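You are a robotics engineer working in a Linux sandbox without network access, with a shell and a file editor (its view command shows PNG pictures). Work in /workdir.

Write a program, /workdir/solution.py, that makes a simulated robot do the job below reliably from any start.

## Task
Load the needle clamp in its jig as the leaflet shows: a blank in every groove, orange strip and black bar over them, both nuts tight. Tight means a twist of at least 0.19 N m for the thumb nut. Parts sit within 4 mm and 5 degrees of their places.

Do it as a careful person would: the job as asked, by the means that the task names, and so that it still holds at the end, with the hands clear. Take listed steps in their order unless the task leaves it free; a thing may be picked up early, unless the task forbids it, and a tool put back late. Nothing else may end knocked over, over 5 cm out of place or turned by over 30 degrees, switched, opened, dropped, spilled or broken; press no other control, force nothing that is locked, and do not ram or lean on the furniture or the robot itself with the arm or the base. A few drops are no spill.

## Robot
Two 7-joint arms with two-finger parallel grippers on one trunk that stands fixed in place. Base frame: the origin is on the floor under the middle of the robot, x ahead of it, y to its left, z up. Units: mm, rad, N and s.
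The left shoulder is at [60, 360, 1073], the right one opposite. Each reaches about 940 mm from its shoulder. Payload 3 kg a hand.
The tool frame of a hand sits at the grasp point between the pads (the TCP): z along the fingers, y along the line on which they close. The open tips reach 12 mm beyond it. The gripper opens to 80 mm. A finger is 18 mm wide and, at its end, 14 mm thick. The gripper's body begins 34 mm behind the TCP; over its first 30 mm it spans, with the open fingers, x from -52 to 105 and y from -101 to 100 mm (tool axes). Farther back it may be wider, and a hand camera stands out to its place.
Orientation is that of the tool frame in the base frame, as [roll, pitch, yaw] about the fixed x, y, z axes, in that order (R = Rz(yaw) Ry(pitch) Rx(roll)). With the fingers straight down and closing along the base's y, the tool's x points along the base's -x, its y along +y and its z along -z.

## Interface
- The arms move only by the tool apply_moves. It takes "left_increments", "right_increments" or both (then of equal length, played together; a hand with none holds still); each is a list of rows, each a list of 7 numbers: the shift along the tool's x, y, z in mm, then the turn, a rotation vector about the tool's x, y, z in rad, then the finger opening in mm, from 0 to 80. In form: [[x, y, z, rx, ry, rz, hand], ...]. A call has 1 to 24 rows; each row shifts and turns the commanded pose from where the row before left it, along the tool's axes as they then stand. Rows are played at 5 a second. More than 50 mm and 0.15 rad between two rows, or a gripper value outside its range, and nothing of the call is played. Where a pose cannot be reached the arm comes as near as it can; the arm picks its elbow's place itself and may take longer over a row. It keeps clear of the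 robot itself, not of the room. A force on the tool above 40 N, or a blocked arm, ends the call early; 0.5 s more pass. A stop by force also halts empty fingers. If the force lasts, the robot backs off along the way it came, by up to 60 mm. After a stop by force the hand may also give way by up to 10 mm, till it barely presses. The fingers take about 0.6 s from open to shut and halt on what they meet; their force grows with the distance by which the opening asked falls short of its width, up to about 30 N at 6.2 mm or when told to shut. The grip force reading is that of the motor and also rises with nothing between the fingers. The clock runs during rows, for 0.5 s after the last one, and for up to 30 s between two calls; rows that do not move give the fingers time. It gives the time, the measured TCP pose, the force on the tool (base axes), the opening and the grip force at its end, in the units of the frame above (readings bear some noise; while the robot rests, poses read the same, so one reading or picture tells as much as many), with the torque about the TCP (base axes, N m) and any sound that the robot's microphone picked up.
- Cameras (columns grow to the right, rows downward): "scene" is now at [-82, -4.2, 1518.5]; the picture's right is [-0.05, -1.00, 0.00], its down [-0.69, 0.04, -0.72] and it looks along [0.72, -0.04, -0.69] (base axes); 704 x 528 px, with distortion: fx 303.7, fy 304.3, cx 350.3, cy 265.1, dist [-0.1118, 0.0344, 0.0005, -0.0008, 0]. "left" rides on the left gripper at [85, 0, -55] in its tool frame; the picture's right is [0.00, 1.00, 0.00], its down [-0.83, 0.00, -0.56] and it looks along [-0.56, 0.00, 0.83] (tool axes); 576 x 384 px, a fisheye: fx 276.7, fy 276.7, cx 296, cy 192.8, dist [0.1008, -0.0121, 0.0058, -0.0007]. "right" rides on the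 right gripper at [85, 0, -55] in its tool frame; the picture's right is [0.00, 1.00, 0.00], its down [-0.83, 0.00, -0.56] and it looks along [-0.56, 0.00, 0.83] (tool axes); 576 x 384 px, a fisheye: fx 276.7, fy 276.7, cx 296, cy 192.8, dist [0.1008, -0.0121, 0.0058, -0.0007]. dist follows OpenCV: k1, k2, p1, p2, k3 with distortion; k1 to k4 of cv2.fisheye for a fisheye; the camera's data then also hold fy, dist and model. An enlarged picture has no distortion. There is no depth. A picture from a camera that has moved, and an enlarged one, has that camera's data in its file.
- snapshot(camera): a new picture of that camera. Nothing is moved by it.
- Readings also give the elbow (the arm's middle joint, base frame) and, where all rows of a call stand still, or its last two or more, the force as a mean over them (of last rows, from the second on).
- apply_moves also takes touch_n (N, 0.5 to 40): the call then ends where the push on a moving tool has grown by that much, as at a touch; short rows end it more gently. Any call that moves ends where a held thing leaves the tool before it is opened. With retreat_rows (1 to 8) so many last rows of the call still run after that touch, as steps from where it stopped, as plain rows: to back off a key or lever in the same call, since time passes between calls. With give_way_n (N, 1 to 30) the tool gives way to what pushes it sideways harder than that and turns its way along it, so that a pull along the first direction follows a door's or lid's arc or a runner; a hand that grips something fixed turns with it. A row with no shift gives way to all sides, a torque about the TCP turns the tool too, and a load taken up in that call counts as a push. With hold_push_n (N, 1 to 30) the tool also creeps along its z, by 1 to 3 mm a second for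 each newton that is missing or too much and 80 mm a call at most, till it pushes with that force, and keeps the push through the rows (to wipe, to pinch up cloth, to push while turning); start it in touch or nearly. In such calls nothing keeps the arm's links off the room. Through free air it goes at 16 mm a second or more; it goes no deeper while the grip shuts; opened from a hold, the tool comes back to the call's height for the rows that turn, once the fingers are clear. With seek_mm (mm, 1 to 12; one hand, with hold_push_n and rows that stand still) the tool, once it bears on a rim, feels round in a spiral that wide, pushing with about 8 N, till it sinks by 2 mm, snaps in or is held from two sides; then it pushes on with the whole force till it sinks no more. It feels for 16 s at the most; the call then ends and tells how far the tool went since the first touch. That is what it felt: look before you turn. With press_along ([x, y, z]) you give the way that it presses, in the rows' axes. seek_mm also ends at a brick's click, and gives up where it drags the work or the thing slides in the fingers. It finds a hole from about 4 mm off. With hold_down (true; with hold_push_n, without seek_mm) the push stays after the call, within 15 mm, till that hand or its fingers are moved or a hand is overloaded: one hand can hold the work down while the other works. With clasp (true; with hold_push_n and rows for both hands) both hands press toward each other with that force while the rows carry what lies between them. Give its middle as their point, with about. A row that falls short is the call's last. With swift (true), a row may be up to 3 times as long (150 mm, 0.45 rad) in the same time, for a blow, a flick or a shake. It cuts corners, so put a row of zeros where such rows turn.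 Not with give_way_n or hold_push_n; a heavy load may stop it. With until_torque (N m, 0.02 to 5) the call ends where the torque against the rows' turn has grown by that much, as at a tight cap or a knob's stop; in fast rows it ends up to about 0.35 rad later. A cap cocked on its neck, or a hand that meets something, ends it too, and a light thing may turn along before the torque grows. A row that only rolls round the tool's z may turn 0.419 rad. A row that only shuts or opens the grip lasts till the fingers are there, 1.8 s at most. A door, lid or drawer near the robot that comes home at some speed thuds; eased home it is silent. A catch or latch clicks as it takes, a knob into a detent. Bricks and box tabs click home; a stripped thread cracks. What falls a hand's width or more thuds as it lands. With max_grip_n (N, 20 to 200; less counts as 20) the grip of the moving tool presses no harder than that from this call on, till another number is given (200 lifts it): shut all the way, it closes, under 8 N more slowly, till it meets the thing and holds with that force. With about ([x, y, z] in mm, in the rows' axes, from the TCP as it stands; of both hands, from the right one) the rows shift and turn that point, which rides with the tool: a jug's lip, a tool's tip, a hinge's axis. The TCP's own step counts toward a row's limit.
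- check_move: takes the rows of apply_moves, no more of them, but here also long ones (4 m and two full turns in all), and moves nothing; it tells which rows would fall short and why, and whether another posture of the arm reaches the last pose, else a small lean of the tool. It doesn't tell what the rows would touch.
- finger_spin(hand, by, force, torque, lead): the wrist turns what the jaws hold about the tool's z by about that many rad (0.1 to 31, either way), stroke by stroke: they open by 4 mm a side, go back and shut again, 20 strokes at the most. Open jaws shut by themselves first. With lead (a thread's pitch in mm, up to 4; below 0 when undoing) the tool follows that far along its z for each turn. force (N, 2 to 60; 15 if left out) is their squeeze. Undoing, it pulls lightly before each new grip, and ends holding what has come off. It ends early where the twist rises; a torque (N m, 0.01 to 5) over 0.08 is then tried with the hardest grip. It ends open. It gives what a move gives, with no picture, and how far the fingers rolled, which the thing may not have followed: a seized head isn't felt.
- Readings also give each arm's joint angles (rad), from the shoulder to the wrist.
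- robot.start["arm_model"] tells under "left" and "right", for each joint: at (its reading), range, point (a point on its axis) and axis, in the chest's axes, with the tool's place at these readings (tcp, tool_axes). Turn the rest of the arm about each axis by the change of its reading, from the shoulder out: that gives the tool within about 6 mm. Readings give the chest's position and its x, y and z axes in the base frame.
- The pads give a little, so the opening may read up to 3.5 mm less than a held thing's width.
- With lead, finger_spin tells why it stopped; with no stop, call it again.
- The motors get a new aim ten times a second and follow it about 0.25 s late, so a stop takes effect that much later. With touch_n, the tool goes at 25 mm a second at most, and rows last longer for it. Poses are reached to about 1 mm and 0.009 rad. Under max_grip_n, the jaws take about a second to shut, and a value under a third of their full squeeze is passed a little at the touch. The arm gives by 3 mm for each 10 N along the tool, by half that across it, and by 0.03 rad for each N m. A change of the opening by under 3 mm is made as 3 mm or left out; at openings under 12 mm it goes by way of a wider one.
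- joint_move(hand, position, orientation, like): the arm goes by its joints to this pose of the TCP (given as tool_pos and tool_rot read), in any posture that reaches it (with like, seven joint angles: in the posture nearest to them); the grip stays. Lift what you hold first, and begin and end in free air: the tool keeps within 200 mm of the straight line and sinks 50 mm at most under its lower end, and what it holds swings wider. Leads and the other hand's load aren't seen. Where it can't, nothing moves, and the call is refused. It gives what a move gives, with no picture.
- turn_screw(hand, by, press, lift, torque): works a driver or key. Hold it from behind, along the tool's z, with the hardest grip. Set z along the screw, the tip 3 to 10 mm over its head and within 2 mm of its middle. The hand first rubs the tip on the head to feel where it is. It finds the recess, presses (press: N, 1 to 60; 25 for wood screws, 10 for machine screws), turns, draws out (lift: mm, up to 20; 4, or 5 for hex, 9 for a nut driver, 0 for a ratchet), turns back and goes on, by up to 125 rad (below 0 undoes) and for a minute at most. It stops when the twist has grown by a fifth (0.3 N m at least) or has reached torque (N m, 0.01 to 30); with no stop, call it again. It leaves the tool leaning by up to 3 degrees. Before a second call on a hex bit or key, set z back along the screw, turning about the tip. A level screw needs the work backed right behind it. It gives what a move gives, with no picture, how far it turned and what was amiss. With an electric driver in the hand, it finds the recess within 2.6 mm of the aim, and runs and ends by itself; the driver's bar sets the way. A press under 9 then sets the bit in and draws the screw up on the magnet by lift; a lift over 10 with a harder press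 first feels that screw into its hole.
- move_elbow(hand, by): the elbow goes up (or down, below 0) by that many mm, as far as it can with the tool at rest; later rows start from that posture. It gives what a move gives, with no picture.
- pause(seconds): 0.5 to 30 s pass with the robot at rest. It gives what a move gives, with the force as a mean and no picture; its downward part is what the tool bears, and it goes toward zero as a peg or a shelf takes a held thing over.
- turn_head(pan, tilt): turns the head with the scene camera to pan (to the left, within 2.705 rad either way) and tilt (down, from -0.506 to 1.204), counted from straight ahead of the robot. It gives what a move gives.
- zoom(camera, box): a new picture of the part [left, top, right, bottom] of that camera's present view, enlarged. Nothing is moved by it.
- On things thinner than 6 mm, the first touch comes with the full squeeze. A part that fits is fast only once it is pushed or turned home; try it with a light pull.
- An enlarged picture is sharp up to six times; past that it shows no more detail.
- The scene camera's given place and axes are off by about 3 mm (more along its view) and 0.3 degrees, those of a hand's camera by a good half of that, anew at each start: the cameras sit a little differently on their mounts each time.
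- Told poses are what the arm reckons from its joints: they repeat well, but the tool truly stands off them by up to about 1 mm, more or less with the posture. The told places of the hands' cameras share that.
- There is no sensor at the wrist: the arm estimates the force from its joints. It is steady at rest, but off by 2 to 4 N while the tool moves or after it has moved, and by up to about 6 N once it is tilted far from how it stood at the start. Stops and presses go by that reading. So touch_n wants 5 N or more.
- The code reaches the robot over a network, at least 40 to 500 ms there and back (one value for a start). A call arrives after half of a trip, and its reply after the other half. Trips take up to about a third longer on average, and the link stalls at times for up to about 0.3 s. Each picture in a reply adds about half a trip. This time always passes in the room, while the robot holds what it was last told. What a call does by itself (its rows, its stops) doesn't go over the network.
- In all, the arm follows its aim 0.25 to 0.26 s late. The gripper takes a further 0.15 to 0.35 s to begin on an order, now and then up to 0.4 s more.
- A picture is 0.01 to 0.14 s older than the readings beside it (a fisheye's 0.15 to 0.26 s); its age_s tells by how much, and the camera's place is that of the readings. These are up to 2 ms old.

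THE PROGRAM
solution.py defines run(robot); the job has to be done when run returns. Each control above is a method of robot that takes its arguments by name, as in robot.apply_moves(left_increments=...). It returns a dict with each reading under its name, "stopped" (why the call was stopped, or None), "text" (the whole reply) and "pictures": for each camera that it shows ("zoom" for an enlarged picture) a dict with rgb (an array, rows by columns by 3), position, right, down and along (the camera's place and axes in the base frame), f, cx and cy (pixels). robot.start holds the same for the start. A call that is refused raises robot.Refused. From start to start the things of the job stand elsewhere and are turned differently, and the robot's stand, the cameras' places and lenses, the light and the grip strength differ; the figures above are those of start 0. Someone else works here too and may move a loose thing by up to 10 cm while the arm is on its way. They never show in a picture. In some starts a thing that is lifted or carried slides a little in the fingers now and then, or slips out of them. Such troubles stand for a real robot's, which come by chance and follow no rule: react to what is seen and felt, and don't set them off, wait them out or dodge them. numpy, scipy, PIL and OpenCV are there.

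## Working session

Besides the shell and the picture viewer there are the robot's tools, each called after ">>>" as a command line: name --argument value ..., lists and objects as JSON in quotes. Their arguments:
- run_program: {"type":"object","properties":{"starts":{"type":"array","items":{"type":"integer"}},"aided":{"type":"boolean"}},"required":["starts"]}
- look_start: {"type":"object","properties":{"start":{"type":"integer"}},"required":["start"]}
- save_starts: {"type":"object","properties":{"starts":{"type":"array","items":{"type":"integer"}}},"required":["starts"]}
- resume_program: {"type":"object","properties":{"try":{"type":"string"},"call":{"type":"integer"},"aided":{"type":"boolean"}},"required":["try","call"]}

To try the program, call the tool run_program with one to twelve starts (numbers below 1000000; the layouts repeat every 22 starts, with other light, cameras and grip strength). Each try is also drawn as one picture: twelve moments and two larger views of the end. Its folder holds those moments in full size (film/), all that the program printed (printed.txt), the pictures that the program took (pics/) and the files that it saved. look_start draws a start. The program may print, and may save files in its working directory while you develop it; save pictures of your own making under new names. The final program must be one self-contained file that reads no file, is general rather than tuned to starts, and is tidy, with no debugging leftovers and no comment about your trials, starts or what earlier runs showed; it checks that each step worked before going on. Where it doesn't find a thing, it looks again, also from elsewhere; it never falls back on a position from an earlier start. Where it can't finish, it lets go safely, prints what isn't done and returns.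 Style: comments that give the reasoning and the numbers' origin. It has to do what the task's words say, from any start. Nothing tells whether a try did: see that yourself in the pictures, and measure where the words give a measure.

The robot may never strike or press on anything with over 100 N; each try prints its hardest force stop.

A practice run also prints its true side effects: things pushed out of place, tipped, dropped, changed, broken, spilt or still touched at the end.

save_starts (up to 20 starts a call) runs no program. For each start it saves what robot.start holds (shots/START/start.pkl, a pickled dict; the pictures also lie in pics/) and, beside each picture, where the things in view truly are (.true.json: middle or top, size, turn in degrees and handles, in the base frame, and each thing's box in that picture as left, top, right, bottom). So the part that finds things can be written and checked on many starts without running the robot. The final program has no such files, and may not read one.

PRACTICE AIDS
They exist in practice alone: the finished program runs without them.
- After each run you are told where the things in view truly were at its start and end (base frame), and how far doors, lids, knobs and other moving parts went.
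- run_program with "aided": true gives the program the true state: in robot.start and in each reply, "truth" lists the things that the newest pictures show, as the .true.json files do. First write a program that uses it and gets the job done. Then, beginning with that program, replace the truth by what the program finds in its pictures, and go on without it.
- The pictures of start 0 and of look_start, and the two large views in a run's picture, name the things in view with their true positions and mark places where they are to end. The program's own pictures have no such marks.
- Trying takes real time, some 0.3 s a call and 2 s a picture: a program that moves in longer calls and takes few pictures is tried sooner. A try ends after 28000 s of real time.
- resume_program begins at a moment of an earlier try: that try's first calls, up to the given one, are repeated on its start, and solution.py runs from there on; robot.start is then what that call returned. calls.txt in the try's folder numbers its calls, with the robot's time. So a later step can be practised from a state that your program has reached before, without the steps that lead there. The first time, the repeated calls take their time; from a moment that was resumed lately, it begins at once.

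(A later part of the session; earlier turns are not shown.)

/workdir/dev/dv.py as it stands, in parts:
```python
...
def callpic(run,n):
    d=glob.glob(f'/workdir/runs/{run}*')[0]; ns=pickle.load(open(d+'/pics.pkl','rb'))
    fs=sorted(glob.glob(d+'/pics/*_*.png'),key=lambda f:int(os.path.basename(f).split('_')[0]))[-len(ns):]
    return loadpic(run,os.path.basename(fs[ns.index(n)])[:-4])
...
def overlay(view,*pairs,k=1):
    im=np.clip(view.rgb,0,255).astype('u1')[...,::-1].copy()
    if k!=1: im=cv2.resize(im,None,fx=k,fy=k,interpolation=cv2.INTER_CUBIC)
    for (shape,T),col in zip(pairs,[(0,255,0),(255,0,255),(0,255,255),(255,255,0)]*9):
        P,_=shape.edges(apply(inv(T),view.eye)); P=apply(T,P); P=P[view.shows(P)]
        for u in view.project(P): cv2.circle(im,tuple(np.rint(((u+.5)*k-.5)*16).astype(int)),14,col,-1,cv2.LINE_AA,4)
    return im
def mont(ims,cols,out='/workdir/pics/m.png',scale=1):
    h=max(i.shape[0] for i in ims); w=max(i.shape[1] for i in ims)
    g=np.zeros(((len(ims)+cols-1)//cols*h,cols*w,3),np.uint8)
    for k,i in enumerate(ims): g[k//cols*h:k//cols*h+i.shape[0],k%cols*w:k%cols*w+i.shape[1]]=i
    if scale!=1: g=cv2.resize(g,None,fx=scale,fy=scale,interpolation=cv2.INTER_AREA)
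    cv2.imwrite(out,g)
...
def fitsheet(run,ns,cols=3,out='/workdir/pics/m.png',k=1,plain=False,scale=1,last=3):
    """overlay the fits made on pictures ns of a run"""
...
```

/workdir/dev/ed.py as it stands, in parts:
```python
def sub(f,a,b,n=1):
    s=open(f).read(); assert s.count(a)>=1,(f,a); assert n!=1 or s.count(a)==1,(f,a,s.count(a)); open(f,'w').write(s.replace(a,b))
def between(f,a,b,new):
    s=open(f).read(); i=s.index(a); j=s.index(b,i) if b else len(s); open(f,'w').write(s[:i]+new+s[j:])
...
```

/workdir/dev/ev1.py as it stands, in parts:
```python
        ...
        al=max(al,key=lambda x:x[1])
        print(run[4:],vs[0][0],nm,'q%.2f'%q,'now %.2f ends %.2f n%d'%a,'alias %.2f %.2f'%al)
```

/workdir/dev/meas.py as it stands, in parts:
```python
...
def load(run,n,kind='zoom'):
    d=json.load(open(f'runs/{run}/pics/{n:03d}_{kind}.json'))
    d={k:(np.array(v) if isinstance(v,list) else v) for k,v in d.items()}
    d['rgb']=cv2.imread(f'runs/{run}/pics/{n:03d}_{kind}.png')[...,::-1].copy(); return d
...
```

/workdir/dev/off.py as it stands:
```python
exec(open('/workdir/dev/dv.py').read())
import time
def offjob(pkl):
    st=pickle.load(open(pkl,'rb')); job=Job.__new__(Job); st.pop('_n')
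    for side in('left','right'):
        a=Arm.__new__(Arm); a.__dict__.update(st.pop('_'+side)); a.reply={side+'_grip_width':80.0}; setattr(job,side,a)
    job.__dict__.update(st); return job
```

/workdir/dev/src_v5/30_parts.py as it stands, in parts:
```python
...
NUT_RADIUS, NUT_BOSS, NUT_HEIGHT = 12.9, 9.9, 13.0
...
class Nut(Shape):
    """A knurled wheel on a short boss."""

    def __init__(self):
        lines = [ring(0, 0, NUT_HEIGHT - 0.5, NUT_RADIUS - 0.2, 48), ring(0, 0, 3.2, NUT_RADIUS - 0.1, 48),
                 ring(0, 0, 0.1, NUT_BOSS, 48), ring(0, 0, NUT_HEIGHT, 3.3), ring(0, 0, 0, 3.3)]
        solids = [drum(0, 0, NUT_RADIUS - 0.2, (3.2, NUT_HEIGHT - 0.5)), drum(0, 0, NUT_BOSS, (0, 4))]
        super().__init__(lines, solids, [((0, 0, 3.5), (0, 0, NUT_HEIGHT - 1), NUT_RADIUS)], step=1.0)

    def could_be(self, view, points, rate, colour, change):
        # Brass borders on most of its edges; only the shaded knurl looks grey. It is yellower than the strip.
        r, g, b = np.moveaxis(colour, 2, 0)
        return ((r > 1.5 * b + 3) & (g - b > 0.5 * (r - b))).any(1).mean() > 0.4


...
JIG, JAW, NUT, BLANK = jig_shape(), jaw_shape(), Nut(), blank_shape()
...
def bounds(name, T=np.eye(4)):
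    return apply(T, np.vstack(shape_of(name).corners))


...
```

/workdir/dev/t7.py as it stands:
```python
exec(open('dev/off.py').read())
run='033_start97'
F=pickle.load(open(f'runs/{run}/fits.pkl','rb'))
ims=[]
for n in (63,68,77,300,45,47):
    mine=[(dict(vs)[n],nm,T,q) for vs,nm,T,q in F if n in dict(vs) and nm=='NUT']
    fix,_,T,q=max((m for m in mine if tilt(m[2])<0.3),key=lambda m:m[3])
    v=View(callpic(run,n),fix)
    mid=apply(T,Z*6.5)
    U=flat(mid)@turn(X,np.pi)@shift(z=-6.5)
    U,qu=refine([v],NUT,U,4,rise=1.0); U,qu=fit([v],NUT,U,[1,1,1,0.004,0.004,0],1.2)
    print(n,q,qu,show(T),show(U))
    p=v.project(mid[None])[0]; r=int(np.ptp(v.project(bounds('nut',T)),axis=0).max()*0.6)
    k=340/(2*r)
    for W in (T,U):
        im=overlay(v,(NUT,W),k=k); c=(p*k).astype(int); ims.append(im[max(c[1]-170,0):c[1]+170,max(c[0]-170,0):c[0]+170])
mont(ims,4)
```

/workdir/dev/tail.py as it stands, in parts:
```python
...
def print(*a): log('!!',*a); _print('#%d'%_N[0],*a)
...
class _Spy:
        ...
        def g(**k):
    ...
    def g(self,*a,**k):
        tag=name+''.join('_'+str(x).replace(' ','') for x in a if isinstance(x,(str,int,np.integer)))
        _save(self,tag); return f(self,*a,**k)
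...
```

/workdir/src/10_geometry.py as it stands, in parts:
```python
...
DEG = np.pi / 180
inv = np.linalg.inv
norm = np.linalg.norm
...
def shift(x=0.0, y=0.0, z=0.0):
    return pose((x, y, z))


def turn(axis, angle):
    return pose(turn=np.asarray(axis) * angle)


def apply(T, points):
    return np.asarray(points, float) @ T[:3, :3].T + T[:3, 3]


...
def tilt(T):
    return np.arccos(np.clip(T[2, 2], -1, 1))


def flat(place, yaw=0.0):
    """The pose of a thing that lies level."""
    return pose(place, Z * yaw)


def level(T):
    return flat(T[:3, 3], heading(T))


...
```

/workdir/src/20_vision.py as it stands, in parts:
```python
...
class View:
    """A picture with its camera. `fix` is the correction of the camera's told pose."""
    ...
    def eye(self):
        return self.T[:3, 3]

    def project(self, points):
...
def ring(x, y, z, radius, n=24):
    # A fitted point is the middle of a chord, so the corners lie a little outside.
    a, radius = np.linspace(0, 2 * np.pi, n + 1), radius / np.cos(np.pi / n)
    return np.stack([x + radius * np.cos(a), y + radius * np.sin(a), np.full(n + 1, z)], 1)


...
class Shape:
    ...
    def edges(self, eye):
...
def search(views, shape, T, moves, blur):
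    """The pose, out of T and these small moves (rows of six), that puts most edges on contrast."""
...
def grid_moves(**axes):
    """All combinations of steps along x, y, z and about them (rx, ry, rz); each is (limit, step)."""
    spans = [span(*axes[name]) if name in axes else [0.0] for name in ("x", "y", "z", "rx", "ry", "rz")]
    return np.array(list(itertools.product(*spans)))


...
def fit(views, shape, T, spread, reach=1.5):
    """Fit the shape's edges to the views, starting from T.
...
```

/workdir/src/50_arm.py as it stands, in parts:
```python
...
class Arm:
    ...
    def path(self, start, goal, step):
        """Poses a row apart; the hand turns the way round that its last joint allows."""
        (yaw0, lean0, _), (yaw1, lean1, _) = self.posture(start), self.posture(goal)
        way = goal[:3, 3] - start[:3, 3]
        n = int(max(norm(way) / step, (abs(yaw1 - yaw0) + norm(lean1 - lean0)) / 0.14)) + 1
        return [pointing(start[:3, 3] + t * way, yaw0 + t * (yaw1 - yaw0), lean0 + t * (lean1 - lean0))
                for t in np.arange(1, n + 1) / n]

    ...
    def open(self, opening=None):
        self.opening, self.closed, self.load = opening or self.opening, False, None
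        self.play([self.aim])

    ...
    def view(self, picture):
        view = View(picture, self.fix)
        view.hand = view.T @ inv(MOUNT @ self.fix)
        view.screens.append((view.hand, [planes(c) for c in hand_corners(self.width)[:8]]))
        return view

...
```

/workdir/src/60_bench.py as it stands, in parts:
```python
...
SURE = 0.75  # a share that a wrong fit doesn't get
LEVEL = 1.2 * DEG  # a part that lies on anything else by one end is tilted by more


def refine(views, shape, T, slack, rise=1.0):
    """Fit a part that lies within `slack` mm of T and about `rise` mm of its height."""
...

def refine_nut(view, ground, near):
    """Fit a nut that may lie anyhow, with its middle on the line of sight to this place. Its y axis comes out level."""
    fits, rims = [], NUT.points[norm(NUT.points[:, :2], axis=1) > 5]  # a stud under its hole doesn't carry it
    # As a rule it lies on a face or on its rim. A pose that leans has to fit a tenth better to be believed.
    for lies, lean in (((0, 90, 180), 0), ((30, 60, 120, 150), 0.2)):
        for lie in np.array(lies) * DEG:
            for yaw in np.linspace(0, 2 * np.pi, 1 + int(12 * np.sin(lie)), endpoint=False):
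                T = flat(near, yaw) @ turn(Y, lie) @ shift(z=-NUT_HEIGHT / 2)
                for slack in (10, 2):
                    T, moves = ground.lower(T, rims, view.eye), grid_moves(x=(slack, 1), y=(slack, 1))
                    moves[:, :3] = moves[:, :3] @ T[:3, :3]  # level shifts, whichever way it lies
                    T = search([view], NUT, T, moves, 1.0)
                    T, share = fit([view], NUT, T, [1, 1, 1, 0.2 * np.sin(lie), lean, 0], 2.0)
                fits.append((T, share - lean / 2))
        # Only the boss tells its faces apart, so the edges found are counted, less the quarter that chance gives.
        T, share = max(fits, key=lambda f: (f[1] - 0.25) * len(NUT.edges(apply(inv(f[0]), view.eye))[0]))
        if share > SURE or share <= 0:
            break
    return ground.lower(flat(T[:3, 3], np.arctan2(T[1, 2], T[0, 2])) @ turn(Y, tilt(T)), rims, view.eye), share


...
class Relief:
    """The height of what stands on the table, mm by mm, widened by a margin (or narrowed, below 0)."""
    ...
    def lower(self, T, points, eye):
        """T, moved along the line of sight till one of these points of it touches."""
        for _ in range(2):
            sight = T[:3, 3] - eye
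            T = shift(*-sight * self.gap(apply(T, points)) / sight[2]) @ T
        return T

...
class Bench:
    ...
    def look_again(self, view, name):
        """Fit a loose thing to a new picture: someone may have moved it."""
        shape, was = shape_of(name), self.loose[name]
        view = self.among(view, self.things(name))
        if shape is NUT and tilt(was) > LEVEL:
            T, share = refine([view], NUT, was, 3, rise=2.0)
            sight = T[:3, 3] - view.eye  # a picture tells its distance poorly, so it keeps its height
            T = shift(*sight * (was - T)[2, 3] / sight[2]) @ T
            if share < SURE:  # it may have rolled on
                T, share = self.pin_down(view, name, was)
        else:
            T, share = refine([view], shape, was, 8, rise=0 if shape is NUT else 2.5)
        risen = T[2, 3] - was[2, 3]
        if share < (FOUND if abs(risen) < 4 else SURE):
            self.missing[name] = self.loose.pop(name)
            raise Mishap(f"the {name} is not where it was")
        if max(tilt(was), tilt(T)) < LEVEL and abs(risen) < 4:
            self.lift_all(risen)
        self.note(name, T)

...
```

View /workdir/pics/m.png

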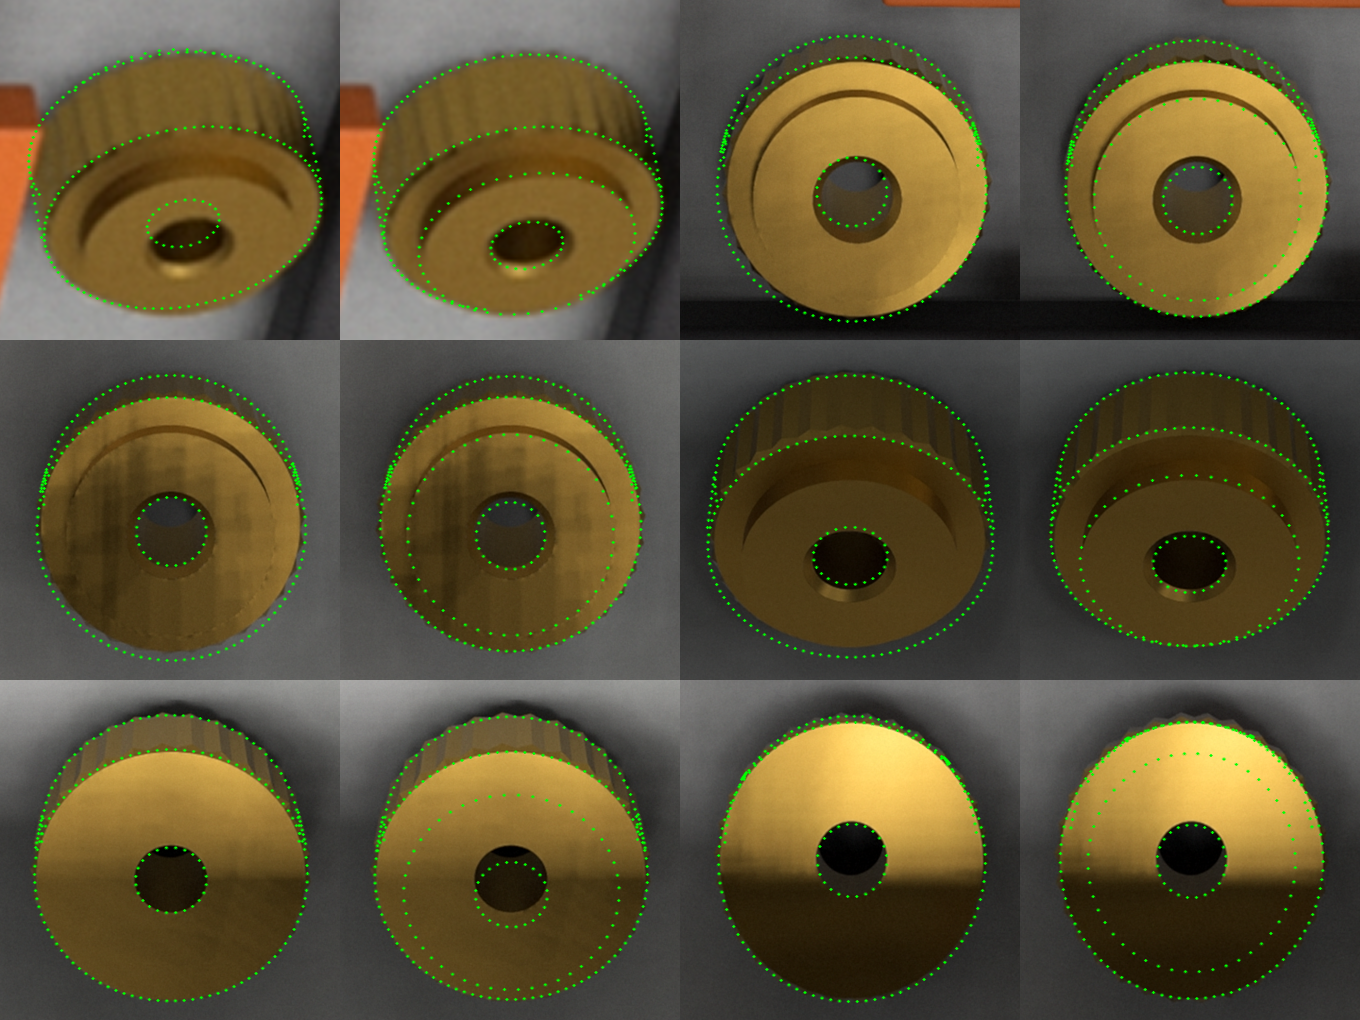

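```bash
cd /workdir; cp -r src dev/src_v6; python - <<'E'
exec(open('dev/ed.py').read())
sub(P,'''        lines = [ring(0, 0, NUT_HEIGHT - 0.5, NUT_RADIUS - 0.2, 48), ring(0, 0, 3.2, NUT_RADIUS - 0.1, 48),
                 ring(0, 0, 0.1, NUT_BOSS, 48), ring(0, 0, NUT_HEIGHT, 3.3), ring(0, 0, 0, 3.3)]
''','''        lines = [ring(0, 0, NUT_HEIGHT - 0.5, NUT_RADIUS - 0.2, 48), ring(0, 0, 3.2, NUT_RADIUS - 0.1, 48),
                 ring(0, 0, 3, NUT_BOSS, 48), ring(0, 0, 0.1, NUT_BOSS, 48),
                 ring(0, 0, NUT_HEIGHT, 3.3), ring(0, 0, 0, 4.1)]
''')
sub(P,'''    """A knurled wheel on a short boss."""''','''    """A knurled wheel on a short boss, in which the hole is countersunk."""''')
E
python dev/t7.py; cat dev/ed.py
```

```text
63 0.6377551020408163 0.765625 [ 760.26 -214.59  739.62] [ 0. -0.  0.] [ 763.8  -213.51  752.54] [-178.51   -0.      1.14]
68 0.7634408602150538 0.9034749034749034 [ 761.29 -214.87  739.53] [-0.03  0.03 -0.  ] [ 760.75 -213.44  750.69] [179.29   0.     1.51]
77 0.6666666666666666 0.8250950570342205 [ 636.91 -115.49  739.63] [-0.07  0.   -0.01] [ 636.94 -114.34  750.44] [179.03  -0.    -0.32]
300 0.6382978723404256 0.7961538461538461 [ 634.86 -114.85  738.99] [-0.02  0.02 -0.  ] [ 636.87 -114.92  751.18] [-179.95    0.      1.58]
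45 0.9731182795698925 0.573076923076923 [637.14 -50.26 739.63] [-0.01 -0.15 -0.01] [636.45 -50.28 754.29] [179.83  -0.     2.99]
47 0.9344262295081968 0.5478927203065134 [ 942.36 -336.19  739.63] [-0.03 -0.02 -0.  ] [ 942.08 -336.17  751.92] [179.79  -0.    -2.43]
def sub(f,a,b,n=1):
    s=open(f).read(); assert s.count(a)>=1,(f,a); assert n!=1 or s.count(a)==1,(f,a,s.count(a)); open(f,'w').write(s.replace(a,b))
def between(f,a,b,new):
    s=open(f).read(); i=s.index(a); j=s.index(b,i) if b else len(s); open(f,'w').write(s[:i]+new+s[j:])
G,V,P,S,A,B,J=['/workdir/src/'+x for x in '10_geometry.py 20_vision.py 30_parts.py 40_spot.py 50_arm.py 60_bench.py 70_job.py'.split()]
```

View /workdir/pics/m.png

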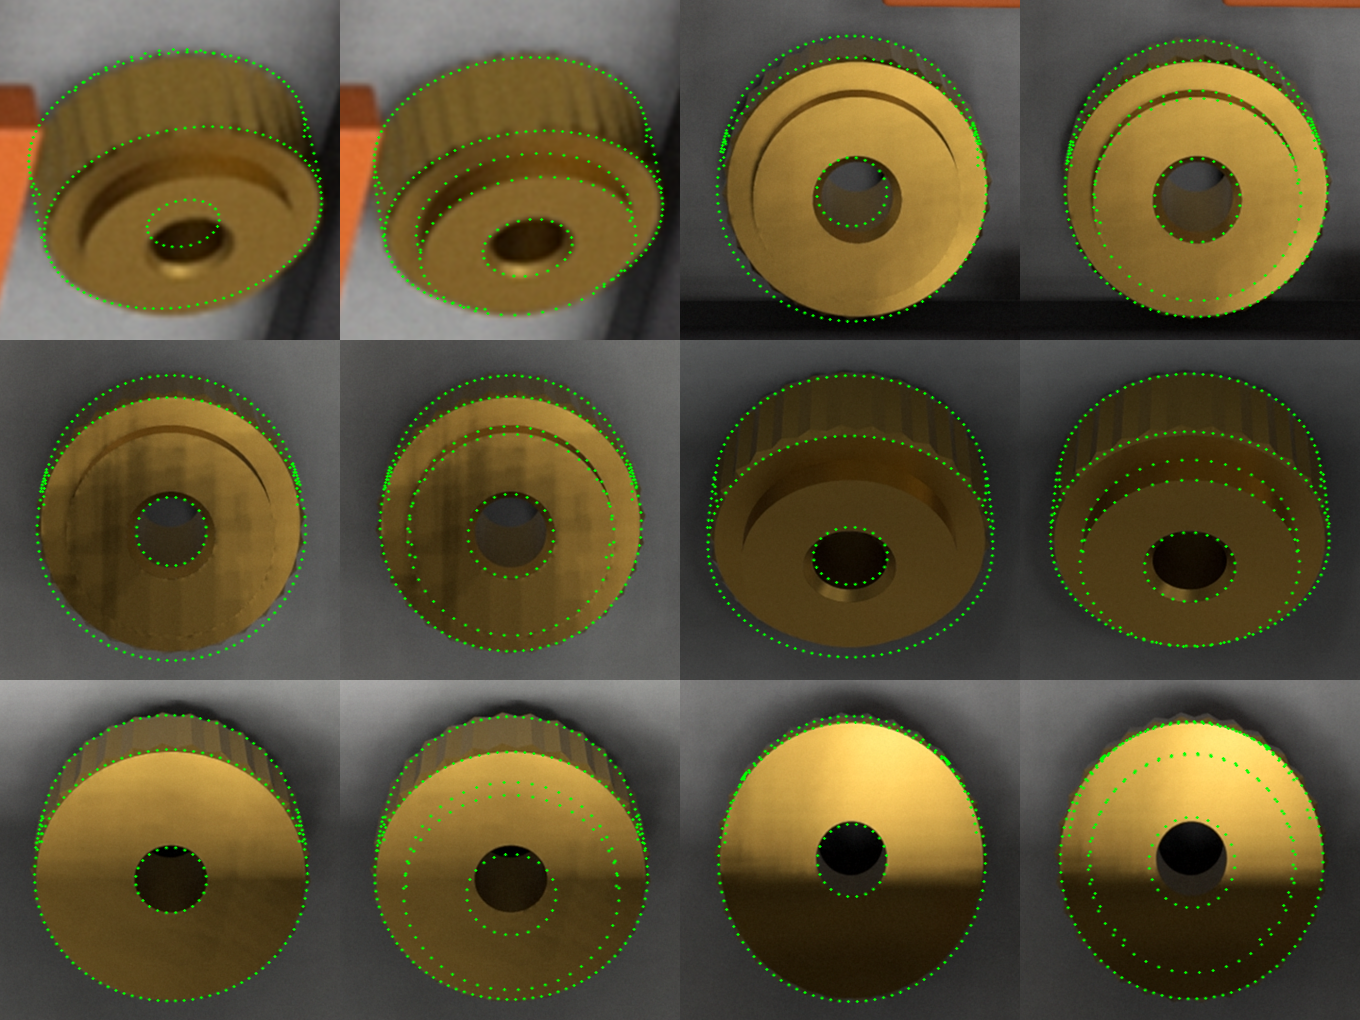

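```bash
cd /workdir; python - <<'E'
exec(open('dev/ed.py').read())
sub(B,'''        else:
            T, share = refine([view], shape, was, 8, rise=0 if shape is NUT else 2.5)
        risen''','''        elif shape is NUT:  # from afar, one that lies on its back looks much the same
            fits = [refine([view], NUT, was @ way, 8, rise=0) for way in (np.eye(4), FLIPPED)]
            T, share = max(fits, key=lambda found: found[1])
        else:
            T, share = refine([view], shape, was, 8, rise=2.5)
        risen''')
sub(B,'''LEVEL = 1.2 * DEG  # a part that lies on anything else by one end is tilted by more
''','''LEVEL = 1.2 * DEG  # a part that lies on anything else by one end is tilted by more
FLIPPED = shift(z=NUT_HEIGHT) @ turn(X, np.pi)  # a nut on its back, in the frame of one that stands there
''')
E
cat > dev/t8.py <<'E'
exec(open('dev/off.py').read())
import collections
ims=[];seen=set()
runs=sorted(glob.glob('runs/03[0-3]*')+glob.glob('runs/02[6-9]*'))
todo=[]
for d in runs:
    if not os.path.exists(d+'/fits.pkl'): continue
    F=pickle.load(open(d+'/fits.pkl','rb')); by=collections.defaultdict(list)
    for vs,nm,T,q in F:
        if nm=='NUT': by[vs[0][0]].append((T,q,vs[0][1]))
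    for n,L in by.items():
        if len(L)>20:
            T,q,fix=max(L,key=lambda x:x[1])
            key=(d,tuple(np.round(apply(T,Z*6.5)[:2]/30)))
            if q>0.6 and key not in seen and apply(T,Z*6.5)[2]<756: seen.add(key); todo.append((os.path.basename(d),n,T,q,fix))
print(len(todo))
for run,n,T,q,fix in todo[int(sys.argv[1])::2][:12]:
    v=View(callpic(run,n),fix); t=time.time()
    U,qu=refine_nut(v,Relief(739.7,{},-1),apply(T,Z*6.5))
    print(run,n,'old %.2f tilt %.0f  new %.2f tilt %.0f  %.1fs'%(q,tilt(T)/DEG,qu,tilt(U)/DEG,time.time()-t),flush=True)
    p=v.project(apply(U,Z*6.5)[None])[0]; r=int(np.ptp(v.project(bounds('nut',U)),axis=0).max()*0.7)
    k=220/(2*r); im=overlay(v,(NUT,U),k=k); c=(p*k).astype(int); ims.append(im[max(c[1]-110,0):c[1]+110,max(c[0]-110,0):c[0]+110])
mont(ims,6,out='/workdir/pics/m%s.png'%sys.argv[1])
E
(python dev/t8.py 0 > /tmp/a0 2>&1 & python dev/t8.py 1 > /tmp/a1 2>&1; wait); cat /tmp/a0 /tmp/a1; python -c "
import cv2,numpy as np
cv2.imwrite('pics/m.png',np.vstack([cv2.imread('pics/m0.png'),cv2.imread('pics/m1.png')]))"
```

```text
39
026_start47 342 old 0.93 tilt 3  new 0.75 tilt 180  1.9s
026_start51 256 old 0.93 tilt 2  new 0.82 tilt 0  1.5s
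026_start51 313 old 0.98 tilt 0  new 0.98 tilt 0  1.4s
026_start54 315 old 0.96 tilt 0  new 0.95 tilt 0  1.3s
026_start55 276 old 0.97 tilt 0  new 0.96 tilt 0  1.4s
027_start66 312 old 0.88 tilt 0  new 0.86 tilt 0  1.4s
027_start68 63 old 0.86 tilt 0  new 0.86 tilt 0  1.1s
027_start70 325 old 0.86 tilt 0  new 0.77 tilt 180  1.7s
027_start71 264 old 0.88 tilt 0  new 0.87 tilt 0  1.0s
027_start72 237 old 0.92 tilt 0  new 0.92 tilt 0  1.6s
027_start72 309 old 0.83 tilt 0  new 0.82 tilt 0  0.8s
031_start90 238 old 0.97 tilt 0  new 0.96 tilt 0  1.5s
39
026_start51 255 old 0.92 tilt 1  new 0.89 tilt 0  1.6s
026_start51 312 old 0.95 tilt 13  new 0.91 tilt 0  1.7s
026_start54 314 old 0.97 tilt 2  new 0.91 tilt 0  1.4s
026_start54 340 old 0.93 tilt 0  new 0.93 tilt 0  1.3s
027_start66 238 old 0.80 tilt 0  new 0.85 tilt 0  1.5s
027_start66 406 old 0.77 tilt 0  new 0.76 tilt 0  1.0s
027_start70 312 old 0.84 tilt 0  new 0.84 tilt 0  0.9s
027_start70 329 old 0.89 tilt 0  new 0.88 tilt 0  1.5s
027_start71 294 old 0.83 tilt 0  new 0.83 tilt 0  0.8s
027_start72 238 old 0.93 tilt 90  new 0.87 tilt 180  0.6s
031_start88 286 old 0.89 tilt 0  new 0.88 tilt 0  1.5s
031_start92 293 old 0.90 tilt 0  new 0.92 tilt 0  1.4s
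```

View /workdir/pics/m.png

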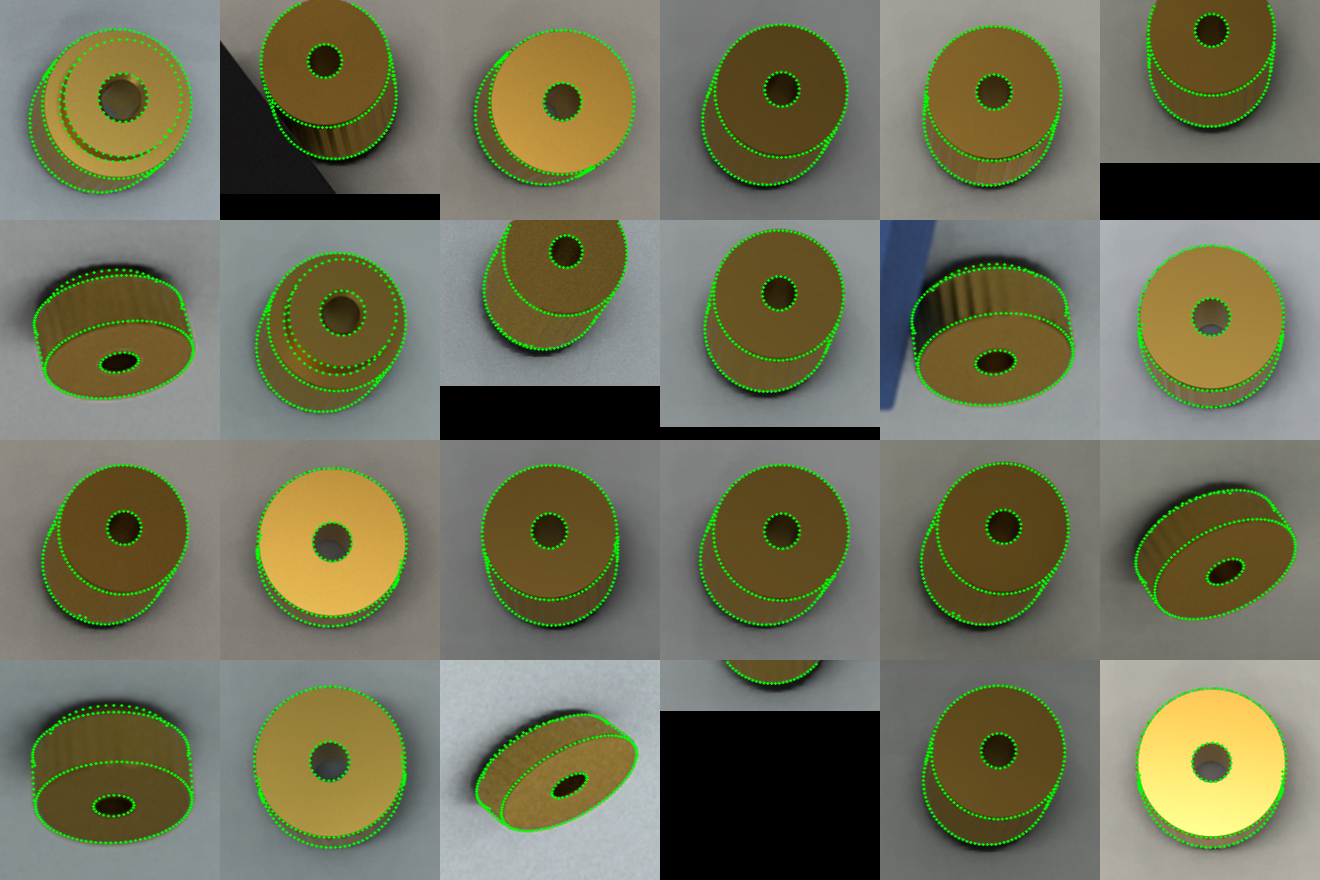

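```bash
cd /workdir; python - <<'E'
exec(open('dev/ed.py').read())
sub(B,'''        # Only the boss tells its faces apart, so the edges found are counted, less the quarter that chance gives.
        T, share = max(fits, key=lambda f: (f[1] - 0.25) * len(NUT.edges(apply(inv(f[0]), view.eye))[0]))
''','''        T, share = best_nut(view, fits)
''')
sub(B,'''def refine_nut(view''','''def best_nut(view, fits):
    """Only its boss tells a nut's faces apart, so the edges found are counted, less the quarter that chance gives."""
    return max(fits, key=lambda found: (found[1] - 0.25) * len(NUT.edges(apply(inv(found[0]), view.eye))[0]))


def refine_nut(view''')
sub(B,'''            fits = [refine([view], NUT, was @ way, 8, rise=0) for way in (np.eye(4), FLIPPED)]
            T, share = max(fits, key=lambda found: found[1])
''','''            T, share = best_nut(view, [refine([view], NUT, lie, 8, rise=0) for lie in (was, was @ FLIPPED)])
''')
E
cat > dev/t9.py <<'E'
exec(open('dev/off.py').read())
import collections
runs=sorted(glob.glob('runs/03[1-3]*')+glob.glob('runs/02[6-9]*'))[int(sys.argv[1])::2]
out=[]
for d in runs:
    if not os.path.exists(d+'/fits.pkl'): continue
    F=pickle.load(open(d+'/fits.pkl','rb')); by=collections.defaultdict(list)
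    for vs,nm,T,q in F:
        by[vs[0][0]].append((nm,T,q,vs[0][1]))
    for n,L in by.items():
        if len(L)==1 and L[0][0]=='NUT' and n>33 and tilt(L[0][1])<0.03 and L[0][2]>0.55:
            _,T,q,fix=L[0]
            v=View(callpic(os.path.basename(d),n),fix)
            fits=[refine([v],NUT,lie,8,rise=0) for lie in (level(T),level(T)@FLIPPED)]
            sc=[(f[1]-0.25)*len(NUT.edges(apply(inv(f[0]),v.eye))[0]) for f in fits]
            out.append(sc[0]-sc[1])
            if sc[0]-sc[1]<20: print(os.path.basename(d),n,'%.2f %.2f'%(fits[0][1],fits[1][1]),np.round(sc),flush=True)
print(len(out),np.percentile(out,[5,25,50,75]))
E
(timeout 400 python dev/t9.py 0 > /tmp/a0 2>&1 & timeout 400 python dev/t9.py 1 > /tmp/a1 2>&1; wait); cat /tmp/a0 /tmp/a1
```

```text
027_start66 388 0.78 0.59 [98. 89.]
031_start88 304 0.83 0.61 [108.  93.]
031_start96 275 0.80 0.62 [104.  95.]
031_start98 280 0.79 0.62 [102.  96.]
86 [21.13 46.75 53.5  57.55]
026_start55 344 0.87 0.63 [116.  99.]
029_start73 316 0.79 0.60 [101.  91.]
033_start97 68 0.77 0.88 [ 98. 164.]
033_start97 77 0.65 0.87 [ 74. 162.]
033_start97 300 0.64 0.81 [ 74. 146.]
101 [21.5  44.75 53.5  60.75]
```

```bash
cd /workdir; python - <<'E'
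exec(open('dev/ed.py').read())
sub(B,'''        T, share = best_nut(view, fits)
''','''        # Only the boss tells its faces apart, so the edges found are counted, less the quarter that chance gives.
        T, share = max(fits, key=lambda f: (f[1] - 0.25) * len(NUT.edges(apply(inv(f[0]), view.eye))[0]))
''')
between(B,'def best_nut','def refine_nut','')
sub(B,'''            T, share = best_nut(view, [refine([view], NUT, lie, 8, rise=0) for lie in (was, was @ FLIPPED)])
''','''            fits = [refine([view], NUT, lie, 8, rise=0) for lie in (was, was @ FLIPPED)]
            T, share = max(fits, key=lambda found: found[1])
''')
E
cat > dev/t9.py <<'E'
exec(open('dev/off.py').read())
import collections
runs=sorted(glob.glob('runs/03[1-3]*')+glob.glob('runs/02[6-9]*'))[int(sys.argv[1])::2]
for d in runs:
    if not os.path.exists(d+'/fits.pkl'): continue
    F=pickle.load(open(d+'/fits.pkl','rb')); by=collections.defaultdict(list)
    for vs,nm,T,q in F:
        by[vs[0][0]].append((nm,T,q,vs[0][1]))
    for n,L in by.items():
        L=[l for l in L if l[0]=='NUT']
        if len(L)>20:
            _,T,q,fix=max(L,key=lambda x:x[2])
            if q<0.6 or apply(T,Z*6.5)[2]>756 or 0.3<tilt(T)<2.8: continue
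            v=View(callpic(os.path.basename(d),n),fix); g=Relief(739.7,{},-1); fits=[]
            rims=NUT.points[norm(NUT.points[:, :2], axis=1) > 5]
            for lie in (0,np.pi):
                U=flat(apply(T,Z*6.5))@turn(Y,lie)@shift(z=-6.5)
                for slack in (10, 2):
                    U, moves = g.lower(U, rims, v.eye), grid_moves(x=(slack, 1), y=(slack, 1))
                    U = search([v], NUT, U, moves, 1.0)
                    U, share = fit([v], NUT, U, [1, 1, 1, 0, 0, 0], 2.0)
                fits.append((U,share))
            sc=[(f[1]-0.25)*len(NUT.edges(apply(inv(f[0]),v.eye))[0]) for f in fits]
            if sc[0]-sc[1]<30: print(os.path.basename(d),n,'%.2f %.2f'%(fits[0][1],fits[1][1]),np.round(sc),flush=True)
E
(timeout 400 python dev/t9.py 0 > /tmp/a0 2>&1 & timeout 400 python dev/t9.py 1 > /tmp/a1 2>&1; wait); cat /tmp/a0 /tmp/a1
```

```text
026_start47 342 0.83 0.75 [109. 132.]
026_start47 343 0.81 0.76 [106. 135.]
026_start47 344 0.78 0.78 [ 99. 138.]
026_start47 347 0.66 0.83 [ 76. 151.]
026_start47 348 0.70 0.81 [ 85. 148.]
026_start47 349 0.67 0.79 [ 78. 143.]
026_start47 350 0.71 0.82 [ 86. 150.]
026_start47 353 0.72 0.81 [ 88. 147.]
026_start47 354 0.70 0.81 [ 85. 147.]
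026_start47 355 0.69 0.81 [ 83. 147.]
026_start47 356 0.72 0.83 [ 88. 152.]
026_start47 359 0.70 0.84 [ 85. 155.]
026_start47 360 0.72 0.81 [ 86. 148.]
026_start47 361 0.72 0.80 [ 86. 145.]
026_start47 362 0.73 0.82 [ 88. 149.]
026_start47 365 0.71 0.83 [ 86. 153.]
026_start47 366 0.73 0.81 [ 88. 146.]
026_start47 367 0.71 0.79 [ 86. 143.]
026_start47 368 0.74 0.83 [ 90. 153.]
026_start47 371 0.71 0.81 [ 86. 148.]
026_start47 372 0.71 0.80 [ 86. 145.]
026_start47 373 0.72 0.81 [ 88. 149.]
026_start47 374 0.74 0.81 [ 90. 149.]
027_start66 406 0.76 0.57 [106.  84.]
027_start70 325 0.86 0.77 [115. 135.]
027_start70 328 0.87 0.79 [117. 140.]
027_start70 332 0.87 0.79 [116. 140.]
027_start70 336 0.86 0.79 [114. 141.]
027_start70 340 0.88 0.80 [119. 142.]
032_start92 60 0.77 0.80 [ 98. 144.]
033_start97 63 0.59 0.69 [ 70. 112.]
033_start97 64 0.54 0.69 [ 60. 113.]
033_start97 65 0.65 0.69 [ 83. 112.]
```

```bash
cd /workdir; cat runs/033_start110/printed.txt; cat runs/033_start121/printed.txt; grep -n "find_in\|dropped" runs/033_start110/log.txt | tail -22 | cut -c1-150;  grep -n "find_in\|dropped\|Mishap" runs/033_start121/log.txt | tail -22 | cut -c1-150; ls runs/033_start110 runs/033_start110/film | head -40
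```

```text
#0 drops {'jaw': (0, 0.54), 'strip': (0, 0.47), 'nut': (0, 0.53)}
#37 dropped nut 0 near [ 725. -139.  818.]
#38 Mishap: the nut 0 slipped out of the right hand.
#78 dropped jaw near [ 751. -151.  819.]
#79 Mishap: the jaw slipped out of the right hand.
#91 Mishap: there is no room to take the jaw.
#97 Mishap: there is no room to take the jaw.
#103 Mishap: there is no room to take the jaw.
#109 Mishap: there is no room to take the jaw.
#115 Mishap: there is no room to take the jaw.
#115 Stopped: there is no room to take the jaw.
#118 Not done: jaw is not in place; blank in groove 0 is not in place; blank in groove 1 is not in place; blank in groove 2 is not in place; blank in groove 3 is not in place; blank in groove 4 is not in place; blank in groove 5 is not in place; blank in groove 6 is not in place; blank in groove 7 is not in place; blank in groove 8 is not in place; blank in groove 9 is not in place; strip is not in place; bar is not in place; nut 0 is not in place; nut 1 is not in place; nut 0 is not tight; nut 1 is not tight.
#0 drops {'bar': (0, 0.59), 'nut': (1, 0.33)}
#45 dropped nut 1 near [ 823. -168.  819.]
#46 Mishap: the nut 1 slipped out of the right hand.
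#257 dropped bar near [ 803. -117.  818.]
#258 Mishap: the bar slipped out of the right hand.
#282 Mishap: the bar is not where it was.
#299 Mishap: the bar is not where it was.
#315 Mishap: the bar is not where it was.
#332 Mishap: the bar is not where it was.
#349 Mishap: the bar is not where it was.
#349 Stopped: the bar is not where it was.
#352 Not done: bar is not in place; nut 0 is not in place; nut 1 is not in place; nut 0 is not tight; nut 1 is not tight.
28:   find_in ('strip', 15, True, '[ 748.78 -381.81  760.56] [ 0.    0.   -4.46]')
45:   find_in ('bar', 15, True, '[ 808.9  -386.56  759.79] [ 0.    0.   -4.48]')
48:   find_in ('nut 0', 15, True, '[ 879.98 -287.91  739.58] [0. 0. 0.]')
51:   find_in ('nut 1', 15, True, '[ 901.96 -338.66  739.58] [0. 0. 0.]')
54:   find_in ('rest', 15, True, '[ 774.32 -383.51  739.58] [ 0.    0.   -4.58]')
57:   find_in ('strip', 15, True, '[ 750.   -381.86  759.43] [ 0.    0.   -4.53]')
74:   find_in ('bar', 15, True, '[ 809.37 -386.62  759.43] [ 0.   0.  -4.5]')
84:!! dropped nut 0 near [ 725. -139.  818.]
149:   find_in ('nut 0', 41, True, '[ 773.99 -243.41  739.48] [0. 0. 0.]')
182:   find_in ('nut 0', 45, True, '[ 772.79 -242.55  739.48] [0. 0. 0.]')
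219:!! dropped jaw near [ 751. -151.  819.]
243:   find_in ('jaw', 85, True, '[ 684.22 -215.67  747.02] [  0.2  -13.57   3.67]')
252:   find_in ('jaw', 89, True, '[ 684.11 -215.59  746.55] [  0.45 -14.41   3.53]')
284:   find_in ('nut 1', 89, True, '[ 635.83 -114.95  740.22] [0. 0. 0.]')
298:   find_in ('jaw', 95, True, '[ 684.36 -214.85  746.93] [  0.45 -14.44   3.52]')
330:   find_in ('nut 1', 95, True, '[ 636.   -114.62  740.71] [0. 0. 0.]')
344:   find_in ('jaw', 101, True, '[ 684.31 -215.35  746.99] [  0.45 -14.38   3.51]')
376:   find_in ('nut 1', 101, True, '[ 635.88 -115.03  740.9 ] [0. 0. 0.]')
390:   find_in ('jaw', 107, True, '[ 684.1  -215.61  746.59] [  0.42 -14.47   3.55]')
422:   find_in ('nut 1', 107, True, '[ 635.9  -115.25  740.61] [0. 0. 0.]')
436:   find_in ('jaw', 113, True, '[ 684.27 -215.12  747.08] [  0.65 -14.6    3.64]')
468:   find_in ('nut 1', 113, True, '[ 635.85 -114.93  740.33] [0. 0. 0.]')
48:   find_in ('nut 0', 15, True, '[ 880.38 -320.26  739.8 ] [0. 0. 0.]')
51:   find_in ('nut 1', 15, True, '[ 906.88 -188.98  739.8 ] [0. 0. 0.]')
54:   find_in ('rest', 15, True, '[ 759.47 -392.53  739.8 ] [ 0.    0.   15.03]')
57:   find_in ('strip', 15, True, '[ 735.08 -398.86  759.65] [ 0.    0.   14.79]')
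60:   find_in ('bar', 15, True, '[ 793.22 -383.34  759.65] [ 0.    0.   14.87]')
82:!! dropped nut 1 near [ 823. -168.  819.]
84:!! Mishap: the nut 1 slipped out of the right hand.
117:   find_in ('nut 1', 49, False, '')
181:   find_in ('nut 1', 53, True, '[ 906.02 -188.98  739.7 ] [0. 0. 0.]')
465:!! dropped bar near [ 803. -117.  818.]
467:!! Mishap: the bar slipped out of the right hand.
491:   find_in ('bar', 264, True, '[ 796.73 -226.07  752.33] [ 6.43 -2.4  27.68]')
530:   find_in ('bar', 270, True, '[ 797.19 -225.49  753.2 ] [ 7.08 -0.27 27.69]')
535:!! Mishap: the bar is not where it was.
578:   find_in ('bar', 287, True, '[ 797.11 -225.23  753.36] [ 7.    0.49 27.75]')
583:!! Mishap: the bar is not where it was.
622:   find_in ('bar', 304, True, '[ 797.22 -225.37  753.65] [ 7.14 -0.14 27.74]')
627:!! Mishap: the bar is not where it was.
670:   find_in ('bar', 320, True, '[ 797.16 -225.84  753.28] [ 7.34  0.   27.75]')
675:!! Mishap: the bar is not where it was.
718:   find_in ('bar', 337, True, '[ 797.29 -225.56  753.14] [ 6.87 -0.   27.67]')
723:!! Mishap: the bar is not where it was.
runs/033_start110:
calls.txt
film
film.png
fits.pkl
log.txt
pics
pics.pkl
printed.txt
solution.py
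state_029_fetch_nut_nut0.pkl
state_046_fetch_nut_nut0.pkl
state_058_fetch_nut_nut1.pkl
state_070_install_jaw.pkl
state_080_install_jaw.pkl
state_091_install_jaw.pkl
state_097_install_jaw.pkl
state_103_install_jaw.pkl
state_109_install_jaw.pkl

runs/033_start110/film:
00_0s.png
01_24s.png
02_42s.png
03_59s.png
04_81s.png
05_100s.png
06_115s.png
07_139s.png
08_165s.png
09_196s.png
10_239s.png
11_274s.png
```

```bash
cd /workdir; sed -n 530,536p runs/033_start121/log.txt | sed 's/ q \[.*//'| cut -c1-170; sed -n 578,584p runs/033_start121/log.txt | sed 's/ q \[.*//'| cut -c1-170; python - <<'E'
exec(open('dev/dv.py').read())
fitsheet('033_start110',[85,89],cols=2,out='/workdir/pics/m0.png',plain=True)
fitsheet('033_start121',[270,282],cols=2,out='/workdir/pics/m1.png',last=1)
cv2.imwrite('pics/m.png',np.vstack([cv2.imread('pics/m0.png'),cv2.imread('pics/m1.png')]))
E
```

```text
   find_in ('bar', 270, True, '[ 797.19 -225.49  753.2 ] [ 7.08 -0.27 27.69]')
   TRUTH mp jaw [816.0, -50.0, 771.0] y-90.0 t0;  blank [777.0, -131.0, 764.0] y-90.0 t38;  blank [776.0, -113.0, 764.0] y-90.0 t46;  blank [777.0, -95.0, 764.0] y-90.0 t
#280 t564 apply_ r rows24  -> [ 699.9 -225.3  857.9] w39.0 g0 F[ 0.  -0.5  0.8] 
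#281 t569 apply_ r rows21  -> [ 796.6 -225.6  861.8] w39.0 g0 F[-0.6 -0.5  0.3] 
   fit BAR [282] [ 796.9  -225.27  752.02] [ 8.16  0.04 27.55] q0.40 moved [-0.19  0.19 -3.71] 23:0.30 326:0.93 48:0.58
!! Mishap: the bar is not where it was.
== checkpoint install_bar call 282 real 674 s
   find_in ('bar', 287, True, '[ 797.11 -225.23  753.36] [ 7.    0.49 27.75]')
   TRUTH mp jaw [816.0, -50.0, 771.0] y-90.0 t0;  blank [777.0, -131.0, 764.0] y-90.0 t38;  blank [776.0, -113.0, 764.0] y-90.0 t46;  blank [777.0, -95.0, 764.0] y-90.0 t
#297 t612 apply_ r rows24  -> [ 699.7 -225.5  858.6] w38.7 g0 F[2.1 0.1 0.4] 
#298 t617 apply_ r rows21  -> [ 796.5 -225.5  861.9] w38.7 g0 F[ 0.8 -0.4 -0.8] 
   fit BAR [299] [ 796.41 -226.15  752.04] [ 7.5   0.29 27.52] q0.14 moved [-0.07  0.36 -3.73] 23:0.04 322:0.93 48:0.58
!! Mishap: the bar is not where it was.
== checkpoint install_bar call 299 real 740 s
```

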